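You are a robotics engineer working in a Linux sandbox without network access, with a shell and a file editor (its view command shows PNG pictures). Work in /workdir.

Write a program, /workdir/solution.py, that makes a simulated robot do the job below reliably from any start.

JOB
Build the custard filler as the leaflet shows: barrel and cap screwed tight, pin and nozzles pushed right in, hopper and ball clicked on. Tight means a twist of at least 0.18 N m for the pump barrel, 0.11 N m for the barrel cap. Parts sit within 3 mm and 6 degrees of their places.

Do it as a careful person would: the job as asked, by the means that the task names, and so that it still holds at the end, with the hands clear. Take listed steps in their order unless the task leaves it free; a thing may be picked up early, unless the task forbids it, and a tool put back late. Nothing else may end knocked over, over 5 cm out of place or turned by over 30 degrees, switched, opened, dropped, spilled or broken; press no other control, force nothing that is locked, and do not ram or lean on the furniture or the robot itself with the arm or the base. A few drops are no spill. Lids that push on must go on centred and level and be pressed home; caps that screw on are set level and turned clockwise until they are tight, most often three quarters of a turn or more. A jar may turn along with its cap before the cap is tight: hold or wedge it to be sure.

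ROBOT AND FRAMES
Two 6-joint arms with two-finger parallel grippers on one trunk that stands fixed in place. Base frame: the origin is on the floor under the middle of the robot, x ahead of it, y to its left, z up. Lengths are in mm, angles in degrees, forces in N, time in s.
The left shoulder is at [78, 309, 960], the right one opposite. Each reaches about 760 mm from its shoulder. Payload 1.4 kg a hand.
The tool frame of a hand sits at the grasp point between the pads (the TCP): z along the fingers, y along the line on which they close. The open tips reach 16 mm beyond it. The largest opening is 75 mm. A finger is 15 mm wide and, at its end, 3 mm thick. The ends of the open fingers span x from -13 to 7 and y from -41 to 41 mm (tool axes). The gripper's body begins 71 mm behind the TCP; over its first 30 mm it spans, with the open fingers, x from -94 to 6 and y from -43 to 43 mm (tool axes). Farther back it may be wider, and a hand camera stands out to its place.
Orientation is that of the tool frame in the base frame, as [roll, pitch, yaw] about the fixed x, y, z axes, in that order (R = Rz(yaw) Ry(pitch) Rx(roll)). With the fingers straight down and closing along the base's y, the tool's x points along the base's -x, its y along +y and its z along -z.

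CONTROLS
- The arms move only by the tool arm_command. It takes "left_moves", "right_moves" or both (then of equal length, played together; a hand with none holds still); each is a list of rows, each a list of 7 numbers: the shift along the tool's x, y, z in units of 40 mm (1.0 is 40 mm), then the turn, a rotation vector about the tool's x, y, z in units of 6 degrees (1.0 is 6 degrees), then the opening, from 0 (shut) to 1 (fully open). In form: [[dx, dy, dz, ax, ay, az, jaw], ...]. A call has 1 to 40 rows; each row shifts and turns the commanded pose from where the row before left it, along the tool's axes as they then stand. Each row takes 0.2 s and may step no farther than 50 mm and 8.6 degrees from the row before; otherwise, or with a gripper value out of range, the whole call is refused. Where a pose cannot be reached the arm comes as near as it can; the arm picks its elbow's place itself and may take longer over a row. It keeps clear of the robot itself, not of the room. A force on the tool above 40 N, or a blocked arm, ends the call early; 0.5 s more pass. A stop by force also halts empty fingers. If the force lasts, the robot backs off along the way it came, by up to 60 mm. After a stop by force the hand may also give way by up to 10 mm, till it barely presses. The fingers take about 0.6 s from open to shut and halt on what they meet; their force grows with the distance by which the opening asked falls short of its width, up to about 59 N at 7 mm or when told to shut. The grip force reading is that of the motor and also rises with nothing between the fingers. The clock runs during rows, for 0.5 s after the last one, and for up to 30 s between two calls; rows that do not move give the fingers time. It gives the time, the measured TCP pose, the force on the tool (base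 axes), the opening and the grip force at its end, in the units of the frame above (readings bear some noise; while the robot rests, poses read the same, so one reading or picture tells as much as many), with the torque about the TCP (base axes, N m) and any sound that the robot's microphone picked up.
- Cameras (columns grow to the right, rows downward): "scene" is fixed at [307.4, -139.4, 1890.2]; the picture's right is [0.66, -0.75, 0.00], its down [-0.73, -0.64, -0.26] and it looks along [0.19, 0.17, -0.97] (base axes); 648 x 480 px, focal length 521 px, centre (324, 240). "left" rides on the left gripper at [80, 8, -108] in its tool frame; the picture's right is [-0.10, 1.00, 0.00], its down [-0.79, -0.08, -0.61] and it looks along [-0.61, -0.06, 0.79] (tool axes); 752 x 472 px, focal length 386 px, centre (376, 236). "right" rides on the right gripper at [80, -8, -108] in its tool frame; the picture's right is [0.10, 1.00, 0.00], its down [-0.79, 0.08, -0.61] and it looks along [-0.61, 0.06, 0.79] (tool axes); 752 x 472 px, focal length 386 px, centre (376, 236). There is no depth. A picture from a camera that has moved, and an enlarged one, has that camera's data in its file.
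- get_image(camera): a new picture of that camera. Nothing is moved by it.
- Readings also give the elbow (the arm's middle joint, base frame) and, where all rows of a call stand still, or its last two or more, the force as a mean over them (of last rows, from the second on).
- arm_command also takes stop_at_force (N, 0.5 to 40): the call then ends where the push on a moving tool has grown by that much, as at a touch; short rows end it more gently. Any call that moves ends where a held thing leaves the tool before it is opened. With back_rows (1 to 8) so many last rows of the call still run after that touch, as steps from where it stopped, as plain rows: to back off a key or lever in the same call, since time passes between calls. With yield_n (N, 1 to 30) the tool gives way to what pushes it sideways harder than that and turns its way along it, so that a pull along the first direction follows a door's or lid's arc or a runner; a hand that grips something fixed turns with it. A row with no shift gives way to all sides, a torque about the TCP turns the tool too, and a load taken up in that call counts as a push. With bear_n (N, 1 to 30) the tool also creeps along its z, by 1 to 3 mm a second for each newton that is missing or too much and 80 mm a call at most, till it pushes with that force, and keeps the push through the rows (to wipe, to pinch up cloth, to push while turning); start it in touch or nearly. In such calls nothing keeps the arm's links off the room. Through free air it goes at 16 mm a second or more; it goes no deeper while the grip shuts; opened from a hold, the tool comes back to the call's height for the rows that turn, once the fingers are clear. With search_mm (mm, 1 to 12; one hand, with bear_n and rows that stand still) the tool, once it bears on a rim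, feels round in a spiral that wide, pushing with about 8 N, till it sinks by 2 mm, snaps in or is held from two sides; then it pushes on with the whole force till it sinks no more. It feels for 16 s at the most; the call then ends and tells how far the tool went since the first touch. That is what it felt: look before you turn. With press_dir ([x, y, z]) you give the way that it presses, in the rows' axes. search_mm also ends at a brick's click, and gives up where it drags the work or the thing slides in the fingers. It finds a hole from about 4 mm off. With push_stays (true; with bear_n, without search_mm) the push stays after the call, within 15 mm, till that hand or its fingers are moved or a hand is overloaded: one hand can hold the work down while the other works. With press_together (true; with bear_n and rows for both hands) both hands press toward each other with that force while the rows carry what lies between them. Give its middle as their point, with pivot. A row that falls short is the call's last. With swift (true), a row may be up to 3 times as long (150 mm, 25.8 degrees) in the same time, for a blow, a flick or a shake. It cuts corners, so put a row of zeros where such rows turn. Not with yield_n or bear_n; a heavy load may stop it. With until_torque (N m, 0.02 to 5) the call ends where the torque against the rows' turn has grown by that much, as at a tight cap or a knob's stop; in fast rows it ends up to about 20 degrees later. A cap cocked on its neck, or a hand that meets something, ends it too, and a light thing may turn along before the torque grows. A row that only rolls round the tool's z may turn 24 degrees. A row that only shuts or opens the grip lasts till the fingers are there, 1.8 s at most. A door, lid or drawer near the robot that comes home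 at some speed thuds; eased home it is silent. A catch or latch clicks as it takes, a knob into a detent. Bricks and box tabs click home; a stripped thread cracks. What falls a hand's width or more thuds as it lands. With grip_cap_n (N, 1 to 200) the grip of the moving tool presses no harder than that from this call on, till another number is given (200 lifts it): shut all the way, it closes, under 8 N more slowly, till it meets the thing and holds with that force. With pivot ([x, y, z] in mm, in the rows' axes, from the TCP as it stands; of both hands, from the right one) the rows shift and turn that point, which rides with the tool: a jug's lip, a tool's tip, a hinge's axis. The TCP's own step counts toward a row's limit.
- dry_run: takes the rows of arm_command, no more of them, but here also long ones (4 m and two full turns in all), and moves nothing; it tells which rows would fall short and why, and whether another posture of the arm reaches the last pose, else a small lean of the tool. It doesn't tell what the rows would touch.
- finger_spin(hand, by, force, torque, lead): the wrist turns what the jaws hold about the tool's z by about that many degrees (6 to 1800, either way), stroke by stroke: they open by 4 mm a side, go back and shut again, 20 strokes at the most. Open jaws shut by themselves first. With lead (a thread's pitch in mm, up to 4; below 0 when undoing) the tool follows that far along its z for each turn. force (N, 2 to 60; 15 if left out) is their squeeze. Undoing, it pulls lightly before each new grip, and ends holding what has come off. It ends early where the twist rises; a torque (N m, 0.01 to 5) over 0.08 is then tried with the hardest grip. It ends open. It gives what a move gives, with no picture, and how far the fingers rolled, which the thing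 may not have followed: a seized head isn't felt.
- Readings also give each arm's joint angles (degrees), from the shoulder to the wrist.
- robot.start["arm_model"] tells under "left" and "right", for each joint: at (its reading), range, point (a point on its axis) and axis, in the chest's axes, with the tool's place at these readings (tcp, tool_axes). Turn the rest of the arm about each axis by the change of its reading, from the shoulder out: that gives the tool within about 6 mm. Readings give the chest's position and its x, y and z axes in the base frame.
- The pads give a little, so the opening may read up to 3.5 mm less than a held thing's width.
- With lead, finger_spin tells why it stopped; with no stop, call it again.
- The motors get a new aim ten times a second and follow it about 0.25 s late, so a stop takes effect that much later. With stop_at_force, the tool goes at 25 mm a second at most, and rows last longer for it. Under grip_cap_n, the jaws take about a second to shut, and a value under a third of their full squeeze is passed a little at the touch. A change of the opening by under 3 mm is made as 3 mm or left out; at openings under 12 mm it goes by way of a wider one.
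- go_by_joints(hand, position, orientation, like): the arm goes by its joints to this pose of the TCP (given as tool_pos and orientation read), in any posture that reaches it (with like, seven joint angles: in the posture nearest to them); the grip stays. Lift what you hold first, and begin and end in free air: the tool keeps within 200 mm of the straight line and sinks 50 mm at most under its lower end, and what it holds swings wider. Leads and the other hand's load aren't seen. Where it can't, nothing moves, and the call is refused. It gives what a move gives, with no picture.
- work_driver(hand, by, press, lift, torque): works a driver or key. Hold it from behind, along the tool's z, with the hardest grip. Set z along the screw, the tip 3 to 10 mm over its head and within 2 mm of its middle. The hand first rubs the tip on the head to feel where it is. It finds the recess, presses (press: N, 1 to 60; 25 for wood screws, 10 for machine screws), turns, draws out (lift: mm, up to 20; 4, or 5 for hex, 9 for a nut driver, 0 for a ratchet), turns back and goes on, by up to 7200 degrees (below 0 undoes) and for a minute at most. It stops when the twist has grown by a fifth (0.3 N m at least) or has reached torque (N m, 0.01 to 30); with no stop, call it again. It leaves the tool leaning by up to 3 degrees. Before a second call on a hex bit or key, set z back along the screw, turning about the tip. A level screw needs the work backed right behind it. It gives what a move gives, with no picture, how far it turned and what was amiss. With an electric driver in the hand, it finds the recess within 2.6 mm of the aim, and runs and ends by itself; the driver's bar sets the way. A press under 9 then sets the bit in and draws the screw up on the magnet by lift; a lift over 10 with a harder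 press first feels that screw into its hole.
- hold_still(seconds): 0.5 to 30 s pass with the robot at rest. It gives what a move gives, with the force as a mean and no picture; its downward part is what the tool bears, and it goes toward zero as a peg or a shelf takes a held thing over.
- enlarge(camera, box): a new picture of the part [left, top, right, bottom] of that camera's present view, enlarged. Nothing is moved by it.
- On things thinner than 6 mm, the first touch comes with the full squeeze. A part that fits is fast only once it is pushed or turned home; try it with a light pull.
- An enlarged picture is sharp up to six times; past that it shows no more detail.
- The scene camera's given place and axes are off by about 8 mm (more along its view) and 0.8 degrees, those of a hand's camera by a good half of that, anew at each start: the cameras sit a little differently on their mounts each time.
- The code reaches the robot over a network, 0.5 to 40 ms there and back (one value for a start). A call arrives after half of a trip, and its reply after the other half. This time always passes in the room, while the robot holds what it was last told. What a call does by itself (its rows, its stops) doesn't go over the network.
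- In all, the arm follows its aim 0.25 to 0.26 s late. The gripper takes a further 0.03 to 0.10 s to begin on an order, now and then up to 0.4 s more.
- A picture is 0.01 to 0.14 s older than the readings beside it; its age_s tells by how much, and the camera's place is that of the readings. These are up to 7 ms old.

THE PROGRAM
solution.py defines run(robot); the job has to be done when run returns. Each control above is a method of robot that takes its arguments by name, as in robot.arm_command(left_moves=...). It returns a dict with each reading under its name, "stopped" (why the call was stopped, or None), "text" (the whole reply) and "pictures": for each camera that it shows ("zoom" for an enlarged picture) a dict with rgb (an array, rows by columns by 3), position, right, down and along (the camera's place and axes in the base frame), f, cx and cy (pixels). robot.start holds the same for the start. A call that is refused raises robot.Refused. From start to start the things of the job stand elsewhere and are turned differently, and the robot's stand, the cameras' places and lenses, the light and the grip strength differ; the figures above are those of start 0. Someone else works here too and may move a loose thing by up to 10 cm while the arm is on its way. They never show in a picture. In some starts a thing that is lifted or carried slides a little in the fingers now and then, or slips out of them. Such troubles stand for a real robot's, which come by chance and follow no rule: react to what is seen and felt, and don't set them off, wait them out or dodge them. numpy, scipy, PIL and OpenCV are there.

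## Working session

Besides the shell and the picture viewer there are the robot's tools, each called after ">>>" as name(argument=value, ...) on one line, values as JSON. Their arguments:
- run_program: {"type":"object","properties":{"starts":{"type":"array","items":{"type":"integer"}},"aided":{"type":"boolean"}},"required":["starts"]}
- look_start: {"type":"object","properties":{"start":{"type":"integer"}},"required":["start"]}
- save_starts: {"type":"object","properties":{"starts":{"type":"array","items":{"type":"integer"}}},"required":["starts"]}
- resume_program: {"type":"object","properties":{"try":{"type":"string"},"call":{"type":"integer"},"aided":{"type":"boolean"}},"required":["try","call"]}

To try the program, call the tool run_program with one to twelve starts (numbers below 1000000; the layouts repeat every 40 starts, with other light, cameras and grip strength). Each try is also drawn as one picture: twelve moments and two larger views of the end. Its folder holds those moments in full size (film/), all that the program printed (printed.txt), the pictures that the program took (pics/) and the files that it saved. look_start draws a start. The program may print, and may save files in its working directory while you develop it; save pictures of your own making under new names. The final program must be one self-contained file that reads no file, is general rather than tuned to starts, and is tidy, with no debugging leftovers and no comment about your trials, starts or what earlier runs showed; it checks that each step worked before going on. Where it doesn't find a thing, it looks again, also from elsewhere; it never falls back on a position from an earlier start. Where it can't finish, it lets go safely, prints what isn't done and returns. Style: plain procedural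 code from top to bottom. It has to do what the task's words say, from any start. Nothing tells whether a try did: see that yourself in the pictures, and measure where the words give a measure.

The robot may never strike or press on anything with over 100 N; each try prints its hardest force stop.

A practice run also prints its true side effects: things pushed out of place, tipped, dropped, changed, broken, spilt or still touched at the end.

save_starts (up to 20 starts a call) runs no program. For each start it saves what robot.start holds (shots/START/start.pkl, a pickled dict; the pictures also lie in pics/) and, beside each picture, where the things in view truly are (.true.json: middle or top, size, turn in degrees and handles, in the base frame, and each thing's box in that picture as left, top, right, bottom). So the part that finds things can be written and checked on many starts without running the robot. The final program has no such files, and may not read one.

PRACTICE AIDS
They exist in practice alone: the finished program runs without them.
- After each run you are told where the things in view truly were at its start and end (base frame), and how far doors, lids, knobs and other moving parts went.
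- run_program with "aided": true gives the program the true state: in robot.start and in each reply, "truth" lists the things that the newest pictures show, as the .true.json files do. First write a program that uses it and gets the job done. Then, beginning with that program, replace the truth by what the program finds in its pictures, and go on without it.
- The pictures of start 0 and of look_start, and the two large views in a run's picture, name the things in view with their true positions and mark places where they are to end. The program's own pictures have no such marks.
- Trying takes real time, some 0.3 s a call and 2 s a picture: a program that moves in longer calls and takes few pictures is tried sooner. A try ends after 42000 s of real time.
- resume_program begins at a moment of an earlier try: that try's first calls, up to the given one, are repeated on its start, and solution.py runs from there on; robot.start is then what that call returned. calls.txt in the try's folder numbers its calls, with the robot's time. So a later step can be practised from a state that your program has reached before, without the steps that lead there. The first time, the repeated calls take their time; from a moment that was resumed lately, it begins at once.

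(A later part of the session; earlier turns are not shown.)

```bash
cd /workdir/dev; cat src/c_vision.py src/e_looking.py
```

```text
# ---------------------------------------------------------------- fitting shapes to pictures
# A picture carries its camera's pose in the base frame, and the shape of the hand that hides some of it.

def project(picture, points):
    local = carried(inverse(picture['pose']), points)
    scale = picture['f'] / np.maximum(local[..., 2:], 1e-3)
    return local[..., :2] * scale + [picture['cx'] - 0.5, picture['cy'] - 0.5]


def in_view(picture, points, blockers):
    pixels, eye = project(picture, points), picture['pose'][:3, 3]
    seen = ((pixels > 3) & (pixels < np.array(picture['rgb'].shape[1::-1]) - 4)).all(1)
    seen[seen] = ~hidden(picture['hand'], points[seen], eye, -1.2)
    seen[seen] = ~hidden(blockers, points[seen], eye, 0.25)
    return seen


def visible_edges(picture, shape, blockers, spacing):
    """Points on the shape's edges that the picture should show, their pixels and the edges' normals there."""
    eye = picture['pose'][:3, 3]
    away = length(carried(shape[0]['frame'], shape[0]['middle']) - eye)
    points, directions = outline(shape, eye, spacing * max(away, 80) / picture['f'])
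    seen = in_view(picture, points, shape + blockers)
    pixels = project(picture, points[seen])
    along = project(picture, points[seen] + 0.1 * directions[seen]) - pixels
    return points[seen], pixels, along[:, ::-1] * [-1, 1] / (length(along)[:, None] + 1e-9)


def gradients(picture):
    if 'gradients' not in picture:
        smooth = cv2.GaussianBlur(np.sqrt(picture['rgb'].astype('f4') + 20) * 24, (0, 0), 0.9)
        picture['gradients'] = [cv2.Sobel(smooth, cv2.CV_32F, k, 1 - k, scale=1 / 8) for k in (1, 0)]
        picture['grain'] = max(1.0, 2.5 * float(np.median(length(picture['gradients'][0][::4, ::4]))))
    return picture['gradients']


def edge_maps(picture, blur):
    """How much each pixel looks like an edge, for eight directions of its normal."""
    if 'maps' not in picture:
        gx, gy = gradients(picture)
        xx, xy, yy = (cv2.GaussianBlur(np.einsum('ijk,ijk->ij', a, b), (0, 0), 0.7)
                      for a, b in ((gx, gx), (gx, gy), (gy, gy)))
        across = [np.sqrt(np.maximum(0, cos * cos * xx + 2 * cos * sin * xy + sin * sin * yy))
                  for angle in np.arange(8) * np.pi / 8 for cos, sin in [np.float32([np.cos(angle), np.sin(angle)])]]
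        picture['maps'] = {0: [np.maximum(0, across[k] - 1.5 * across[k - 4]) / (across[k] + 2 * picture['grain'])
                               for k in range(8)]}
    maps = picture['maps']
    if blur not in maps:
        maps[blur] = np.stack([cv2.GaussianBlur(m, (0, 0), blur) - cv2.blur(m, (int(8 * blur + 9) | 1,) * 2)
                               for m in maps[0]])
    return maps[blur]


def edge_score(picture, pixels, normals, blur):
    """How well edge points lie on the picture's edges; the points run along the last axis but one."""
    maps = edge_maps(picture, blur)
    way = np.rint(np.arctan2(normals[..., 1], normals[..., 0]) * 8 / np.pi).astype(int) % 8
    at = np.rint(pixels.clip(0, np.array(maps.shape[:0:-1]) - 1)).astype(int)
    return maps[way, at[..., 1], at[..., 0]].sum(-1) * blur


def match(picture, pixels, normals, sigma):
    """For each edge point: how far along its normal the picture's edge lies, and how sure that is (0 to 1)."""
    gx, gy = gradients(picture)
    steps = np.arange(-int(3 * sigma + 2.5), int(3 * sigma + 2.5) + 1)
    nx, ny, along, across = normals[:, :1], normals[:, 1:], 0, 0
    for side in (-1.5, 0, 1.5):
        x, y = np.float32(pixels[:, :1] + steps * nx + side * ny), np.float32(pixels[:, 1:] + steps * ny - side * nx)
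        a, b = cv2.remap(gx, x, y, cv2.INTER_CUBIC), cv2.remap(gy, x, y, cv2.INTER_CUBIC)
        across = across + (a * nx[..., None] + b * ny[..., None]) / 3
        along = along + (a * ny[..., None] - b * nx[..., None]) / 3
    before, here, after = (length(across)[:, k:len(steps) - 2 + k] for k in range(3))
    peak = (here > before) & (here >= after)
    offset = steps[1:-1] + np.where(peak, 0.5 * (before - after) / np.minimum(before - 2 * here + after, -1e-6), 0)
    strength = np.maximum(0, here - 1.5 * length(along)[:, 1:-1]) ** 2 / (here ** 2 + (1.5 * picture['grain']) ** 2)
    weight = peak * strength * np.sqrt(here / (here.max(1)[:, None] + 1e-6)) * np.exp(-0.5 * (offset / sigma) ** 2)
    total = weight.sum(1)
    return (weight * offset).sum(1) / (total + 1e-9), total / (total + 0.15)


def fit(pictures, shape, guess, frame, spread, blockers=()):
    """Moves a shape from a guessed pose until its edges lie on those of the pictures.

    spread tells how far off the guess may be: shifts along the axes of frame, then turns about them.
    Gives the pose and the share of its edges that were found.
    """
    spread = np.array(spread, float)

    def moved(x):
        return frame @ twist(x * spread) @ inverse(frame)

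    def linearise(x, spacing):
        views, now = [], moved(x)
        nudges = [moved(x + 0.01 * unit) @ inverse(now) for unit in np.eye(6)]
        for picture in pictures:
            points, pixels, normals = visible_edges(picture, placed(shape, now @ guess), list(blockers), spacing)
            if len(points):
                slopes = np.stack([project(picture, carried(nudge, points)) - pixels for nudge in nudges], 2) / 0.01
                views.append((picture, pixels, normals, slopes))
        return views

    rng, x = np.random.default_rng(0), np.zeros(6)
    views = linearise(x, 5)
    total = sum(len(view[1]) for view in views)
    if total < 10:
        return guess, 0.0
    metric = sum(np.einsum('iak,ial->kl', view[3], view[3]) for view in views) / total
    size = np.sqrt(np.trace(metric))
    views = [(picture, *(array[keep] for array in arrays)) for picture, *arrays in views
             for keep in [rng.random(len(arrays[0])) < 300 / total]]

    def best(trials, blur, count):
        score = sum(edge_score(picture, pixels + (trials @ slopes.reshape(-1, 6).T).reshape(len(trials), -1, 2),
                               normals, blur) for picture, pixels, normals, slopes in views)
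        return trials[np.argsort(0.0015 * (trials ** 2).sum(1) - score / min(total, 300))[:count]]

    trials = rng.normal(size=(int(np.clip(120 * size, 500, 4000)), 6)) * 1.3 * (spread > 0)
    for blur in [b for b in (6, 3, 3, 1.5, 1.5, 1.5) if b <= max(1.5, size / 2.5)]:
        trials = best(trials, blur, 25)
        scatter = np.linalg.cholesky(np.linalg.inv(metric * 6 / blur ** 2 + 3 * np.eye(6)))
        trials = np.vstack([trials, np.repeat(trials, 20, 0) + rng.normal(size=(500, 6)) @ scatter.T * (spread > 0)])
    x, quality = best(trials, 1.5, 1)[0], 0.0
    for sigma in (2.5, 1.5, 1.0, 1.0):
        stiffness, pull, weights = np.eye(6), -x, []
        for picture, pixels, normals, slopes in linearise(x, 5):
            offset, weight = match(picture, pixels, normals, sigma)
            rows = np.einsum('ia,iak->ik', normals, slopes)
            stiffness = stiffness + 0.4 * rows.T @ (rows * weight[:, None])
            pull = pull + 0.4 * rows.T @ (weight * offset)
            weights.extend(weight)
        x, quality = x + np.linalg.solve(stiffness, pull), sum(weights) / (len(weights) + 5)
    return twist(untwist(moved(x) @ guess)), quality


def peaks(places, scores, apart, count):
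    """The indices of the best places that lie some way apart."""
    found, scores = [], scores.copy()
    while len(found) < count and scores.max(initial=0) > 0:
        found.append(scores.argmax())
        scores[length(places - places[found[-1]]) < apart] = 0
    return found


def colours(picture, points):
    """The logarithms of red / green, blue / green and brightness where the picture shows the points."""
    if 'colours' not in picture:
        red, green, blue = np.log(cv2.GaussianBlur(picture['rgb'].astype('f4'), (0, 0), 1.2) + 12).transpose(2, 0, 1)
        picture['colours'] = np.dstack([red - green, blue - green, green])
    at = np.rint(project(picture, points).clip(0, np.array(picture['rgb'].shape[1::-1]) - 1)).astype(int)
    return picture['colours'][at[..., 1], at[..., 0]]


# ---------------------------------------------------------------- looking

BODY_MIDDLE = np.array([0, -20, 60.0])
BODY_INSIDE = filling(BODY, -99, 0, 100)
BOARD = box(-455, 475, -185, 140, -100, 0)
LOOSE_PARTS = box(-500, 520, -200, 150, 0, 115)


def camera_pose(picture):
    return pose(np.array([picture['right'], picture['down'], picture['along']]).T, picture['position'])


def snap(camera, points=None):
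    """A picture from a camera, or an enlarged one that takes in the given points."""
    if camera in arms and not arms[camera].get('rested'):
        note(controls.hold_still(seconds=0.5))
        arms[camera]['rested'] = True
    if points is None:
        picture = controls.get_image(camera=camera)['pictures'][camera]
    else:
        whole = {**world['cameras'][camera], 'pose': eye_of(camera)}
        size = np.array([whole['cx'], whole['cy']])
        pixels = project(whole, points)
        half = size * np.clip((np.ptp(pixels, axis=0) / 2 / size).max(), 0.3, 0.95)
        middle = np.clip((pixels.min(0) + pixels.max(0)) / 2, half, 2 * size - half)
        window = [int(round(edge)) for edge in (*(middle - half), *(middle + half))]
        picture = controls.enlarge(camera=camera, box=window)['pictures']['zoom']
    picture = dict(picture, pose=eye_of(camera), hand=[])
    if camera in arms:
        picture['hand'] = placed(hand_shape(arms[camera]['gap']), tool_of(camera))
    return picture


def eye_of(camera):
    return tool_of(camera) @ arms[camera]['mount'] if camera in arms else camera_pose(world['cameras'][camera])


def corners(middle, radius):
    return middle + radius * np.vstack([np.eye(3), -np.eye(3)])


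def viewpoint(hand, target, away, tilt, swing=0, roll=0):
    """A free pose from which the hand's camera sees a point past the fingers, from that far away or farther."""
    outward = target[:2] - [60, 300 * SIDE[hand]]
    facing = pointing(np.degrees(np.arctan2(outward[1], outward[0])) + swing, tilt) @ turn(Z, roll)
    for more in (0, 40, 80, -40, 130, -80, 190, 260, -120):
        tool = shift(target) @ facing @ shift(-arms[hand]['mount'][:3, 3] - (away + more) * np.array([-0.45, 0, 0.89]))
        joints = joints_for(hand, tool)
        if room_in_joints(joints) > 8 and clearance(hand, [joints], 75, things())[0] > 35:
            return tool
    return None


def find_body():
    """Seeks the body all over the scene camera's picture, by its edges."""
    picture = snap('scene')
    places = np.array([[x, y, 750.0] for x in range(150, 800, 9) for y in range(-650, 650, 9)])
    places = places[in_view(picture, places, [])]
    tiles, candidates = np.unique(places[:, :2] // 330, axis=0, return_inverse=True)[1], []
    for tile in (places[tiles == k] for k in range(tiles.max() + 1)):
        for yaw in range(0, 360, 8):
            at = shift(tile.mean(0)) @ turn(Z, yaw)
            points, _, normals = visible_edges(picture, placed(BODY[:6], at), [], 9)
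            if len(points) > 40:
                pixels = project(picture, tile[:, None] + (points - at[:3, 3]))
                scores = edge_score(picture, pixels, normals, 2) / len(points)
                candidates.append((scores.max(), shift(tile[scores.argmax()]) @ turn(Z, yaw)))
    fits = [fit([picture], BODY, at, at, [6, 6, 12, 0.5, 0.5, 3])
            for _, at in sorted(candidates, key=lambda candidate: -candidate[0])[:10]]
    at = max(fits, key=lambda result: result[1])[0]
    close = snap('scene', corners(carried(at, BODY_MIDDLE), 170))
    at, quality = fit([close], BODY, at, at, [4, 4, 12, 0.6, 0.6, 1.5])
    return shift(at[:3, 3]) @ turn(Z, np.degrees(np.arctan2(at[1, 0], at[0, 0]))), quality


def calibrate_camera(hand, pictures):
    """Finds where the camera sits on the hand, from the open fingers in its pictures."""
    arm = arms[hand]
    lines = [(np.array(edge[k:k + 2]) + [0, arm['gap'] / 2, 0]) * [1, side, 1]
             for side in (1, -1) for edge in FINGER_EDGES for k in range(len(edge) - 1)]
    shape = [dict(frame=np.eye(4), lines=lines, middle=np.zeros(3), radius=0, opaque=False)]
    pictures = [dict(picture, pose=arm['mount'], hand=[]) for picture in pictures]
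    error, quality = fit(pictures, shape, np.eye(4), arm['mount'], [4, 4, 4, 0.4, 0.4, 0.4])
    if quality > 0.35:
        arm['mount'] = inverse(error) @ arm['mount']


def calibrate_joints(views, first_guess):
    """Finds the offsets of the joint readings and the body's pose that explain the hand cameras' views of it."""
    def misfit(numbers):
        body, errors = first_guess @ shift(numbers[12:15]) @ turn(Z, numbers[15]), []
        for hand, joints, seen in views:
            eye = links(hand, joints + numbers[:12].reshape(2, 6)[list(SIDE).index(hand)])[-1] @ arms[hand]['mount']
            errors.extend(untwist(inverse(body @ shift(BODY_MIDDLE)) @ eye @ seen @ shift(BODY_MIDDLE)) * [1, 1, 1, 5, 5, 5])
        return np.r_[errors, numbers / ([1.5] * 12 + [15, 15, 15, 1.5])]

    numbers = least_squares(misfit, np.zeros(16), loss='soft_l1', f_scale=2).x
    arms['left']['offsets'], arms['right']['offsets'] = numbers[:6], numbers[6:12]
    world['body'] = world['board'] = first_guess @ shift(numbers[12:15]) @ turn(Z, numbers[15])


def nearer_hand(point):
    return min(SIDE, key=lambda hand: length(point[:2] - [60, 300 * SIDE[hand]]))


def calibrate(hand, views, first_guess):
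    """Looks at the body and the board from several sides, to correct the hand's camera and joint readings."""
    pictures, known = [], 0
    for x, *view in ((0, 400, 15), (0, 270, 45, 0, -20), (0, 290, 35, 30), (0, 290, 35, -30, 15), (0, 380, 45),
                     (0, 450, 55, 0, 20), (0, 450, 40, -20), (-220, 380, 10), (-370, 340, 20, 15), (-340, 340, 20, -20),
                     (220, 380, 10), (370, 340, 20, -15), (340, 340, 20, 20)):
        target = carried(world['body'], BODY_MIDDLE if x == 0 else [x, 10, 20])
        tool = viewpoint(hand, target, *view) if (known < 4 if x == 0 else nearer_hand(target) == hand) else None
        if tool is None:
            continue
        travel(hand, tool)
        settle(hand, tool)
        pictures.append(dict(snap(hand), joints=arms[hand]['joints']))
        if in_view(pictures[-1], carried(world['body'], BODY_INSIDE), []).mean() < 0.4:
            continue
        seen, middle = world['body'], world['body'] @ shift(BODY_MIDDLE)
        for spread in ([6, 6, 6, 1, 1, 1] if known else [16, 16, 16, 2.5, 2.5, 2.5], [3, 3, 3, 0.7, 0.7, 0.7]):
            seen, quality = fit(pictures[-1:], BODY, seen, middle, spread)
        if quality > 0.45:
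            known += 1
            views.append((hand, arms[hand]['joints'], inverse(pictures[-1]['pose']) @ seen))
            calibrate_joints(views, first_guess)
    if not views:
        raise Trouble('the %s camera does not find the body' % hand)
    calibrate_camera(hand, pictures)
    calibrate_joints(views, first_guess)
    return pictures


def likeness(picture, part):
    """A copy of the picture whose colours tell how much each pixel has the colour of a part."""
    wood = carried(world['board'], np.mgrid[-440:450:12, -170:120:12, 0:1].reshape(3, -1).T)
    wood = wood[in_view(picture, wood, things() + STAND)]
    if len(wood) < 10:
        return None
    colour = np.median(colours(picture, wood), 0) + part['colour']
    tolerance = 0.3 * np.abs(part['colour']) + [0.07, 0.05, 0.45]
    return dict(picture, colours=np.exp(-0.5 * (((picture['colours'] - colour) / tolerance) ** 2).sum(2)))


def search(pictures, name, around=None, step=12):
    """Seeks a part by its colour and then its edges: on the board, or anywhere within 130 mm of a point.

    step is the angle between the turns that are tried. Gives the pose and how well it fits, or None and 0.
    """
    part, others = kind(name), things([name]) + STAND
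    round_part = part['axis'] is Z
    facings = pose(world['board'][:3, :3], np.zeros(3)) @ turn(Z, np.arange(0, 360, 360 if round_part else step))
    middle = part['middle'] * (Z if round_part else 1)
    places = np.mgrid[-560:580:4, -290:200:4, 1:2].reshape(3, -1).T - Z
    inland = -distance([BOARD], places - 50 * Z)
    places = carried(world['board'], places + np.outer(part['rest'] + middle[2] - 12 * (inland < 0), Z))
    places = places[inland > 15 if around is None else length(places - around) < 130]
    places = places[distance(others, places) > 8]
    views = [(picture, like) for picture in pictures for like in [likeness(picture, part)] if like]

    def contrast(like, facing, at):
        return sum(sign * colours(like, at[..., None, :] + carried(facing, part[key] - middle)).mean(-1)
                   for sign, key in ((1, 'inside'), (-1, 'around')))

    scores, counts = np.zeros((len(facings), len(places))), np.full(len(places), 0.3)
    for picture, like in views:
        seen = in_view(picture, places, others)
        counts += seen
        seen &= colours(dict(like, colours=cv2.dilate(like['colours'], np.ones((25, 25)))), places) > 0.4
        scores[:, seen] += [contrast(like, facing, places[seen]) for facing in facings]
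    best = None, 0
    for k in peaks(places, scores.max(0) / counts, 20, 6):
        for facing in facings[list({scores[:, k].argmax(), scores[:, k].argmax() - len(facings) // 2})]:
            at, worths = shift(places[k]) @ facing @ shift(-middle), []
            shares = [in_view(picture, carried(at, part['skin']), others).mean() for picture, _ in views]
            order = np.argsort([length(picture['pose'][:3, 3] - places[k]) for picture, _ in views])
            for picture, like in [views[i] for i in order if shares[i] > max(0.6, max(shares) - 0.15)][:3]:
                wide = 3 if worths else 4 + 0.15 * length(part['skin'] - middle).max()
                spread = [wide, wide, 1.5, 0, 0, 0 if round_part else wide / 2]
                at, quality = fit([picture], part['shape'], at, at @ shift(middle), spread, others)
                worths.append(quality + 0.5 * contrast(like, pose(at[:3, :3], np.zeros(3)), carried(at, middle)))
            if distance(others, carried(at, part['skin'])).min() > -1:
                best = max(best, (at, (sum(worths) + 0.1) / (len(worths) + 0.25)), key=lambda result: result[1])
    return best


def survey(names, pictures=()):
    """Seeks parts all over the board, from more and more places, and gives those that it has not found."""
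    pictures, missing = list(pictures), list(names)
    for name in names:
        world['loose'].pop(name, None)
    world['unseen'] = placed([LOOSE_PARTS], world['board'])
    for spots, view in (((), ()), ((-380, -170, 170, 380), (380, 12, 0)), ((400, 200, 0, -200, -400), (300, 25, 25)),
                        ((-400, -200, 0, 200, 400), (300, 25, -25))):
        for x in spots:
            target = carried(world['board'], [x, -10, 10])
            tool = viewpoint(nearer_hand(target), target, *view)
            if tool is not None:
                travel(nearer_hand(target), tool)
                pictures.append(snap(nearer_hand(target)))
        for name in list(missing) if pictures else ():
            at, worth = search(pictures, name, step=12 if spots else 90)
            if worth > 0.55:
                world['loose'][name] = at
                missing.remove(name)
        if not missing:
            break
    world['unseen'] = []
    return missing


def get_ready():
    """Finds the body, calibrates both arms on it, and finds the parts."""
    world.update(cameras=controls.start['pictures'], loose={}, fitted={}, unseen=[], cradles=[], snaps=0, clicked=set())
    for hand in SIDE:
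        arms[hand] = dict(offsets=np.zeros(6), lag=np.array([FRICTION_LAG] * 2), jaw=75, held=None, home=True, stays=[])
    note(controls.start)
    for hand, arm in arms.items():
        arm['mount'] = inverse(tool_of(hand)) @ camera_pose(world['cameras'][hand])
    for swing in (0, -50, 45):
        for hand in SIDE:
            set_aim(hand, HOME + [swing, 0, 0, 0, 0, 0])
        at, quality = find_body()
        if quality > 0.42:
            break
    else:
        raise Trouble('the filler body is not to be seen')
    for hand in SIDE if swing else ():
        set_aim(hand, HOME)
    world.update(body=at, board=at, body_in_scene=at, body_lost=False, unseen=placed([LOOSE_PARTS], at))
    views = []
    pictures = {hand: calibrate(hand, views, at) for hand in SIDE}
    for hand, arm in arms.items():
        for picture in pictures[hand]:
            tool = links(hand, picture['joints'] + arm['offsets'])[-1]
            picture.update(pose=tool @ arm['mount'], hand=placed(hand_shape(75), tool))
    pairs = ('ring', 'cone', 'nozzle')
    survey([name + number for name in KIT for number in ((' 1', ' 2') if name in pairs else ('',))],
           pictures['left'] + pictures['right'])
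    world['cradles'] = things(['body'] + [name for name in world['loose'] if not kind(name)['rest']])
```

```bash
cd /workdir/dev; cat src/d_arm.py
```

```text
# ---------------------------------------------------------------- the robot and the room

SIDE, OTHER = {'left': 1, 'right': -1}, {'left': 'right', 'right': 'left'}
LOWEST, HIGHEST = np.array([[-148, -88, 20, -88, 2, -118], [173, 118, 175, 88, 178, 118]])
FOREARM, CROOK = np.hypot(245, 60), np.degrees(np.arctan2(60, 245))
STIFFNESS = np.radians([80, 80, 80, 10, 10, 10])  # N m for each degree that a joint is short of its aim
FRICTION_LAG = np.array([0.27, 0.8, 0.8, 0.6, 0.4, 0.45])
STRAIN = 172  # an aim much farther than this from the tool counts as a blocked arm
BACKLASH = np.array([0.17, 0, 0, 0, 0.12, 0])
HOME = np.array([-20, -8, 100, 80, 90, 0.0])
STAND = [box(-90, 190, -420, 420, 825, 895), lathe([(0, 895), (30, 895), (30, 1900), (0, 1900)], shift([-20, 0, 0]))]

KNUCKLE = [(7.9, 0, -13), (7.9, 6.4, -13), (-29.5, 0, -12), (-29.5, 3, -13)]
HEEL = [(8.7, 0, -56), (8.7, 24, -56), (-39, 0, -27), (-39, 24, -56)]
FINGER = [KNUCKLE + [(7.2, 0, 15.5), (7.2, 2.2, 14.2), (-4.7, 0, 16.5), (-4, 2.2, 15.5)],
          KNUCKLE + HEEL + [(8.7, 18, -42.6)], HEEL + [(-94, 0, -43), (-94, 0, -56), (-94, 24, -56)]]
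FINGERS = {side: [hull(np.array(piece) * [1, side, 1]) for piece in FINGER] for side in (1, -1)}
PALM = box(-95, 9, -62, 62, -101, -55)
FINGER_POINTS = np.unique(np.vstack([outline(FINGERS[1][:1], Z, 8)[0], outline(FINGERS[1][1:], Z, 22)[0],
                                     *FINGER]).round(), axis=0)
HAND_BALLS = np.array([(x, y, -83, 14) for x in range(-82, 0, 19) for y in (-31, -10, 10, 31)]
                      + [(-44, 0, -120, 44), (-44, 0, -166, 44), (85, 0, -114, 26), (55, 0, -128, 16), (25, 0, -138, 16)])
FINGER_EDGES = [[(7.22, 2.11, 14.13), (7.88, 6.34, -12.82), (8.67, 17.89, -42.58)],
                [(-4.7, -0.11, 16.44), (-16.85, -0.15, 2.89), (-28.4, 0.45, -11.04), (-38.96, 0.57, -26.72)],
                [(7.22, 2.11, 14.13), (6.76, 0, 15.3), (-4.7, -0.11, 16.44)]]

# What the program knows. world: the poses of the body and the board, of the loose parts, and (in the body's frame)
# of the fitted ones. arms: each arm's aim, readings and calibration, and what it holds.
controls = None
world = {}
arms = {}


def links(hand, joints):
    """The frames that the six joints carry, and last the tool's; the joints' axes are in joint_axes."""
    joints = np.asarray(joints, float) - [0, 0, 90, 0, 90, 0]
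    origins = [(60, 300 * SIDE[hand], 960), (20, 0, 0), (0, 0, 264), (245, 0, 60), (74, 0, 0), (0, 0, 0)]
    frames = [np.eye(4)]
    for k, (origin, axis) in enumerate(zip(origins, joint_axes(hand))):
        frames.append(frames[-1] @ shift(origin) @ turn(axis, joints[..., k]))
    return frames[1:] + [frames[-1] @ shift([166.3, 0, -44]) @ turn(Y, 90)]


def joint_axes(hand):
    return [-SIDE[hand] * Z, Y, Y, Y, SIDE[hand] * Z, -SIDE[hand] * X]


def joints_for(hand, tool):
    """The joint angles for a pose of the tool; out of reach, the elbow comes out straight."""
    side = SIDE[hand]
    x, y, z, position = np.moveaxis(tool[..., :3, :], -1, 0)
    wrist = position - 166.3 * z - 44 * x - [60, 300 * side, 960]
    heading = np.arctan2(wrist[..., 1], wrist[..., 0])
    ahead = np.stack([np.cos(heading), np.sin(heading), 0 * heading], -1)
    pitch = np.arctan2((z * ahead).sum(-1), z[..., 2]) % (2 * np.pi)
    yaw = np.arcsin(np.cross(ahead, z)[..., 2].clip(-1, 1))
    out, up = length(wrist[..., :2]) - 20 - 74 * np.sin(pitch), wrist[..., 2] - 74 * np.cos(pitch)
    elbow = np.arccos(((out ** 2 + up ** 2 - 264 ** 2 - FOREARM ** 2) / (2 * 264 * FOREARM)).clip(-1, 1))
    shoulder = np.arctan2(out, up) - np.arctan2(FOREARM * np.sin(elbow), 264 + FOREARM * np.cos(elbow))
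    top = np.sin(pitch)[..., None] * Z - np.cos(pitch)[..., None] * ahead
    roll = np.arctan2((top * y).sum(-1), -(top * x).sum(-1))
    angles = [-side * heading, shoulder, elbow, pitch - shoulder - elbow, side * yaw, -side * roll]
    return np.degrees(np.stack(angles, -1)) + [0, 0, CROOK, -CROOK, 90, 0]


def room_in_joints(joints):
    """How far the joints are from their limits."""
    return np.minimum(joints - LOWEST, HIGHEST - joints).min(-1)


def tool_of(hand):
    return links(hand, arms[hand]['joints'] + arms[hand]['offsets'])[-1]


def hand_shape(gap):
    return [PALM] + [solid for side in (1, -1) for solid in placed(FINGERS[side], shift([0, side * gap / 2, 0]))]


def arm_balls(frames):
    """The middles and radii of balls that cover the forearm, the wrist and the hand without its fingers."""
    balls = [(2, (245 * k / 6, 0, 60 * k / 6, 42)) for k in range(7)] + [(3, (35, 0, 50, 40)), (3, (74, 0, 62, 40))]
    balls += [(6, ball) for ball in HAND_BALLS]
    middles = np.stack([frames[k][..., :3, :] @ [*ball[:3], 1] for k, ball in balls], -2)
    return middles, np.array([ball[3] for _, ball in balls])


def arm_shape(hand):
    """The shape of a forearm and its hand as they stand."""
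    frames = links(hand, arms[hand]['joints'] + arms[hand]['offsets'])
    balls = [placed([sphere(radius, radius)], shift(middle - radius * Z))[0] for middle, radius in zip(*arm_balls(frames))]
    return balls + placed(hand_shape(arms[hand]['gap']), frames[6])


def things(without=()):
    """The shape of the body and of all parts that stand about or are fitted."""
    poses = {**world['loose'], **{name: world['body'] @ seat for name, seat in world['fitted'].items()}}
    shape = [] if 'body' in without else placed(BODY, world['body'])
    return shape + [solid for name, at in poses.items() if name not in without
                    for solid in placed(kind(name)['shape'], at)]


def clearance(hand, joints, gap, shape, load=np.zeros((0, 3)), tips=True):
    """For each posture: how far the arm, and a load (points in the tool's frame), keep from a shape and the room."""
    frames = links(hand, joints)
    fingers = FINGER_POINTS[tips | (FINGER_POINTS[:, 2] < 0)] + [0, gap / 2, 0]
    local, (middles, radii) = np.vstack([fingers, fingers * [1, -1, 1], load]), arm_balls(frames)
    points = np.hstack([middles, local @ frames[6][:, :3, :3].transpose(0, 2, 1) + frames[6][:, None, :3, 3]])
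    other_arm = arms[OTHER[hand]]['stays'] or [box(-100, 300, *np.sort(-SIDE[hand] * np.array([220, 460])), 915, 1350)]
    on_board = carried(inverse(world['board']), points)
    leaflet = np.maximum(180 + 0.3 * on_board[..., 2] - on_board[..., 1], on_board[..., 2] - 300)
    gaps = np.minimum.reduce([distance(shape + world['unseen'] + STAND, points, 80), on_board[..., 2], leaflet,
                              distance(other_arm, points, 100) - 20])
    return (gaps - np.r_[radii, np.zeros(len(local))]).min(1)


# ---------------------------------------------------------------- moving
# The joints are springs with friction. Each move therefore aims a little past its goal, by the lag that the joint
# last showed in that direction, and a push is made by aiming as far past the contact as the force takes.

def note(reply):
    """Takes in the readings of a reply."""
    world['snaps'] += 'snap' in str(reply.get('heard'))
    for hand, arm in arms.items():
        rotation = Rotation.from_euler('xyz', reply[hand + '_orientation'], degrees=True).as_matrix()
        angles = np.delete(reply[hand + '_joint angles'], 2)
        # The pose reading is finer than the angle readings, except where the elbow is almost straight.
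        errors = untwist(inverse(links(hand, angles + np.eye(7, 6))[-1]) @ pose(rotation, reply[hand + '_tool_pos']))
        errors *= [0.4, 0.4, 0.4, 1, 1, 1]
        slopes = errors[6] - errors[:6]
        arm['read'] = angles + np.linalg.solve(slopes @ slopes.T + np.eye(6), slopes @ errors[6])
        arm['joints'] = np.clip(arm.get('joints', arm['read']), arm['read'] - BACKLASH, arm['read'] + BACKLASH)
        arm['gap'] = reply[hand + '_finger_gap']
        arm['force'] = np.array(reply.get(hand + '_mean force') or reply[hand + '_force'])
        arm['torque'] = np.array(reply[hand + '_ft_torque'])
    return reply


def set_aim(hand, joints):
    """Goes to a posture close by with the absolute command, after which the arm's aim is known exactly."""
    tool = links(hand, joints)[-1]
    angles = Rotation.from_matrix(tool[:3, :3]).as_euler('xyz', degrees=True)
    note(controls.go_by_joints(hand=hand, position=tool[:3, 3].tolist(), orientation=angles.tolist()))
    arms[hand].update(aim=np.array(joints), aim_known=True, rested=False)


def on_aim(hand):
    """In free air: whether the arm follows its aim as it should."""
    return arms[hand]['aim_known'] and np.abs(arms[hand]['aim'] - arms[hand]['read']).max() < 3.5


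def play(hand, aims, **options):
    """Runs through the aims (joint angles), a row for each. Gives the last reply."""
    arm, path = arms[hand], [arms[hand]['aim']]
    arm['rested'] = False
    for aim in np.clip(aims, LOWEST - 5 * np.eye(6)[2], HIGHEST):
        step = untwist(inverse(links(hand, path[-1])[-1]) @ links(hand, aim)[-1])
        path.extend(np.linspace(path[-1], aim, int(max(length(step[:3]) / 44, length(step[3:]) / 7.8)) + 2)[1:])
    tools = links(hand, path)[-1]
    rows = np.c_[untwist(inverse(tools[:-1]) @ tools[1:]) / [40, 40, 40, 6, 6, 6], [arm['jaw'] / 75] * (len(path) - 1)]
    for first in range(0, len(rows), 40):
        reply = note(controls.arm_command(**{hand + '_moves': rows[first:first + 40].tolist()}, **options))
        if reply['stopped']:
            for either in arms.values():  # a stop drops the aims of both arms
                either.update(aim=either['read'], aim_known=False)
            return reply
        arm['aim_known'] &= 'out of reach' not in reply['text']
    arm['aim'] = path[-1]
    return reply


def resting(hand):
    """The aim that leaves each joint where it is, in the middle of what its friction holds."""
    return arms[hand]['read'] + (arms[hand]['lag'][0] - arms[hand]['lag'][1]) / 2


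def relax(hand):
    """Takes any push off."""
    arm = arms[hand]
    play(hand, np.linspace(arm['aim'], resting(hand), 8 if np.abs(arm['aim'] - arm['read']).max() > 5 else 2)[1:])


def open_jaw(hand, opening):
    if arms[hand]['held']:
        relax(hand)
    arms[hand].update(jaw=min(opening, 75), held=None)
    play(hand, [arms[hand]['aim']])


def shut_jaw(hand, force):
    arms[hand]['jaw'] = 0
    play(hand, [arms[hand]['aim']] * 3, grip_cap_n=force)


def follow(hand, path, **options):
    """Moves along true postures, leading each joint by its lag."""
    arm = arms[hand]
    path = np.vstack([arm['joints'], path - arm['offsets']])
    steps, moving = np.diff(path, axis=0), np.abs(path - path[0]).max(0) > 0.12
    ways = np.where(np.abs(steps) > 0.01, np.sign(steps), np.sign(path[-1] - path[0]))
    aims = path[1:] + ways * (np.where(ways > 0, *arm['lag']) + BACKLASH)
    reply = play(hand, np.where(moving, [*aims, aims[-1]], resting(hand)), **options)
    return reply, ways[-1] * (np.abs(path[-1] - path[0]) > 0.6)


def glide(hand, goal, speed=60, learn=False, **options):
    """Moves the tool in a straight line. In free air it can learn the joints' lag on the way."""
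    arm, start = arms[hand], tool_of(hand)
    step = untwist(inverse(start) @ goal)
    count = int(max(length(step[:3]), 4 * length(step[3:])) / (0.2 * speed)) + 1
    tools = np.array([start @ twist(step * k / count) for k in range(1, count + 1)])
    reply, ways = follow(hand, joints_for(hand, tools), **options)
    log('    glide', (joints_for(hand, goal) - joints_for(hand, start)).round(1), 'err', (joints_for(hand, goal) - arm['joints'] - arm['offsets']).round(2), 'aim-read', (arm['aim'] - arm['read']).round(2), 'L' * learn)  #dev
    if learn and on_aim(hand):
        lag = np.clip((arm['aim'] - arm['read']) * ways, -1, 2.5)
        arm['lag'] += 0.5 * np.array([ways > 0, ways < 0]) * (lag - arm['lag'])
    return reply


def settle(hand, goal, way=-Z):
    """Comes to rest at a pose after a short run-up in every joint, ready to go on along way."""
    if not on_aim(hand):
        log('RESYNC', (arms[hand]['aim'] - arms[hand]['read']).round(1))  #dev
        set_aim(hand, arms[hand]['read'])
    joints = joints_for(hand, goal)
    run_up = joints - joints_for(hand, shift(-12 * way) @ goal)
    run_up = np.where(run_up < -0.02, -1, 1) * np.maximum(np.abs(run_up), [0.45, 0.8, 0.8, 0.8, 0.8, 0.8])
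    follow(hand, np.linspace(arms[hand]['joints'] + arms[hand]['offsets'], joints - run_up, 3)[1:])
    glide(hand, goal, 35, learn=True)


def levers(hand, point):
    """How far a point of the hand moves for a degree of each joint, and about which axes it turns."""
    frames = links(hand, arms[hand]['joints'] + arms[hand]['offsets'])
    axes = np.array([frame[:3, :3] @ axis for frame, axis in zip(frames, joint_axes(hand))])
    return np.radians(np.cross(axes, point - np.array(frames[:6])[:, :3, 3])), axes


def trim(hand, point, target):
    """Sets the wrist so that the shoulder alone will bring a point of the tool down onto a target.

    Joints at rest stay stuck, which makes this finer than a move of the whole arm.
    """
    arm, extra = arms[hand], np.zeros(6)
    for count in range(7):
        here = carried(tool_of(hand), point)
        moves, needed = levers(hand, here)[0], np.zeros(6)
        needed[[1, 3, 4]] = np.linalg.solve(moves[[1, 3, 4]].T, target - here)
        misses = length(moves[:, :2]) * np.abs(needed) * [0, 0, 0, 1, 1, 0]
        log('    trim', (needed * length(moves[:, :2]))[3:5].round(2), (here - target)[2].round(1))  #dev
        if misses.max() < 0.5 + 0.1 * count:
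            return
        if count == 0:
            ways = np.where(needed < 0, -1, 1)
            lags = np.where(ways > 0, *arm['lag']) + BACKLASH
        extra += 0.5 * needed * (count > 0) * (misses > 0.45)
        goal = arm['joints'] + needed + extra
        aims = [goal - ways * (lags + 0.8)] * 2 + [goal + ways * lags] * 2
        play(hand, np.where(misses > 0.45, aims, resting(hand)))


def push(hand, tool, point, forces, **options):
    """Aims at a pose of the tool, and past it by what it takes to push at a point with each force in turn."""
    arm, joints = arms[hand], joints_for(hand, tool)
    ways = np.clip(20 * (joints_for(hand, shift(forces[0] / length(forces[0])) @ tool) - joints), -1, 1)
    bends = np.asarray(forces) @ np.degrees(levers(hand, point)[0]).T / 1000 / STIFFNESS
    return play(hand, joints - arm['offsets'] + ways * np.where(ways > 0, *arm['lag']) + bends, **options)


def backward(tool):
    """The level direction from the fingers toward the camera's side."""
    direction = (tool[:3, 0] - tool[:3, 2]) * [1, 1, 0]
    return direction / length(direction)


def load_of(hand):
    arm = arms[hand]
    return carried(arm['grip'], kind(arm['held'])['skin']) if arm['held'] else np.zeros((0, 3))


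def route(hand, goal):
    """Postures that lead to a goal posture clear of everything, going up and over where need be."""
    arm, shape, load = arms[hand], things(), load_of(hand)
    nodes = [arm['joints'] + arm['offsets'], goal]
    ends = links(hand, nodes)[-1]
    end_room = clearance(hand, nodes, arm['gap'], shape, load)
    cruise = world['board'][2, 3] + 125 + length(load).max(initial=20).clip(None, 70)  # over the tallest loose part
    for tool, posture in zip(ends, list(nodes)):
        inward = ([60, 300 * SIDE[hand], 0] - tool[:3, 3]) * [1, 1, 0]
        for up in (0, 40, 90, 150, 220):
            for aside in (0 * Z, 0.12 * inward, 0.3 * inward, -0.3 * inward, 60 * backward(tool),
                          (45 + up / 2) * SIDE[hand] * Y)[up == 0:]:
                nodes.append(np.clip(joints_for(hand, shift(up * Z + aside) @ tool), LOWEST + 3, HIGHEST - 3))
        nodes.append(np.r_[posture[0], HOME[1:]])
    tools, gaps = links(hand, nodes)[-1], {}

    def span(a, b):
        return length(tools[a, :3, 3] - tools[b, :3, 3]) + 2 * np.abs(nodes[a] - nodes[b]).max()

    def free(a, b, widening, climb):
        """Whether the way climbs enough from both ends, and is clear by a margin that widens with the distance from them."""
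        joints = np.linspace(nodes[a], nodes[b], int(span(a, b) / 18) + 2)
        points = links(hand, joints)[-1][:, :3, 3]
        offsets = points[:, None] - ends[:, :3, 3]
        if any(points[:, 2] < np.minimum(cruise, (ends[:, 2, 3] - 15 + climb * length(offsets[..., :2])).min(1))):
            return False
        if (a, b) not in gaps:
            gaps[a, b] = clearance(hand, joints, arm['gap'], shape, load)
        return all(gaps[a, b] >= np.minimum(26, (end_room - 2 + widening * length(offsets)).min(1)))

    for demands in ((0.15, 0.6), (0.06, 0.6), (0.06, 0.25), (0, 0.25)):
        queue, reached = [(0, 0, [0])], set()
        while queue:
            _, so_far, way = heapq.heappop(queue)
            if way[-1] in reached or (way[1:] and not free(*sorted(way[-2:]), *demands)):
                continue
            if way[-1] == 1:
                return [nodes[k] for k in way]
            reached.add(way[-1])
            for k in set(range(len(nodes))) - reached:
                cost = so_far + span(way[-1], k) + 30
                heapq.heappush(queue, (cost + 1.5 * span(k, 1), cost, way + [k]))
    raise Trouble('there is no free way for the %s arm' % hand)


def travel(hand, goal):
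    """Goes to a pose of the tool, or to a posture, by a free way. The other arm goes home first, unless it has to stay."""
    arm, other = arms[hand], arms[OTHER[hand]]
    if not other['home'] and not other['stays']:
        travel(OTHER[hand], HOME)
    if not on_aim(hand):
        log('RESYNC', (arm['aim'] - arm['read']).round(1))  #dev
        set_aim(hand, arm['read'])
    posture = goal if goal is HOME else joints_for(hand, goal)
    if room_in_joints(posture) < -2:
        raise Trouble('the %s arm cannot reach where it has to go' % hand)
    stops, path = route(hand, posture), []
    for a, b in zip(stops, stops[1:]):
        step = untwist(inverse(links(hand, a)[-1]) @ links(hand, b)[-1])
        count = int(max(length(step[:3]) / 30, length(step[3:]) / 5.5, np.abs(b - a).max() / 7)) + 2
        share = np.arange(1, count + 1) / count
        path.extend(a + np.outer(share - np.sin(2 * np.pi * share) / 10, b - a))
    arm['home'] = False
    reply, _ = follow(hand, np.array(path))
    if reply['stopped']:
        raise Trouble('the %s arm %s' % (hand, reply['stopped']))
    arm['home'] = goal is HOME
```

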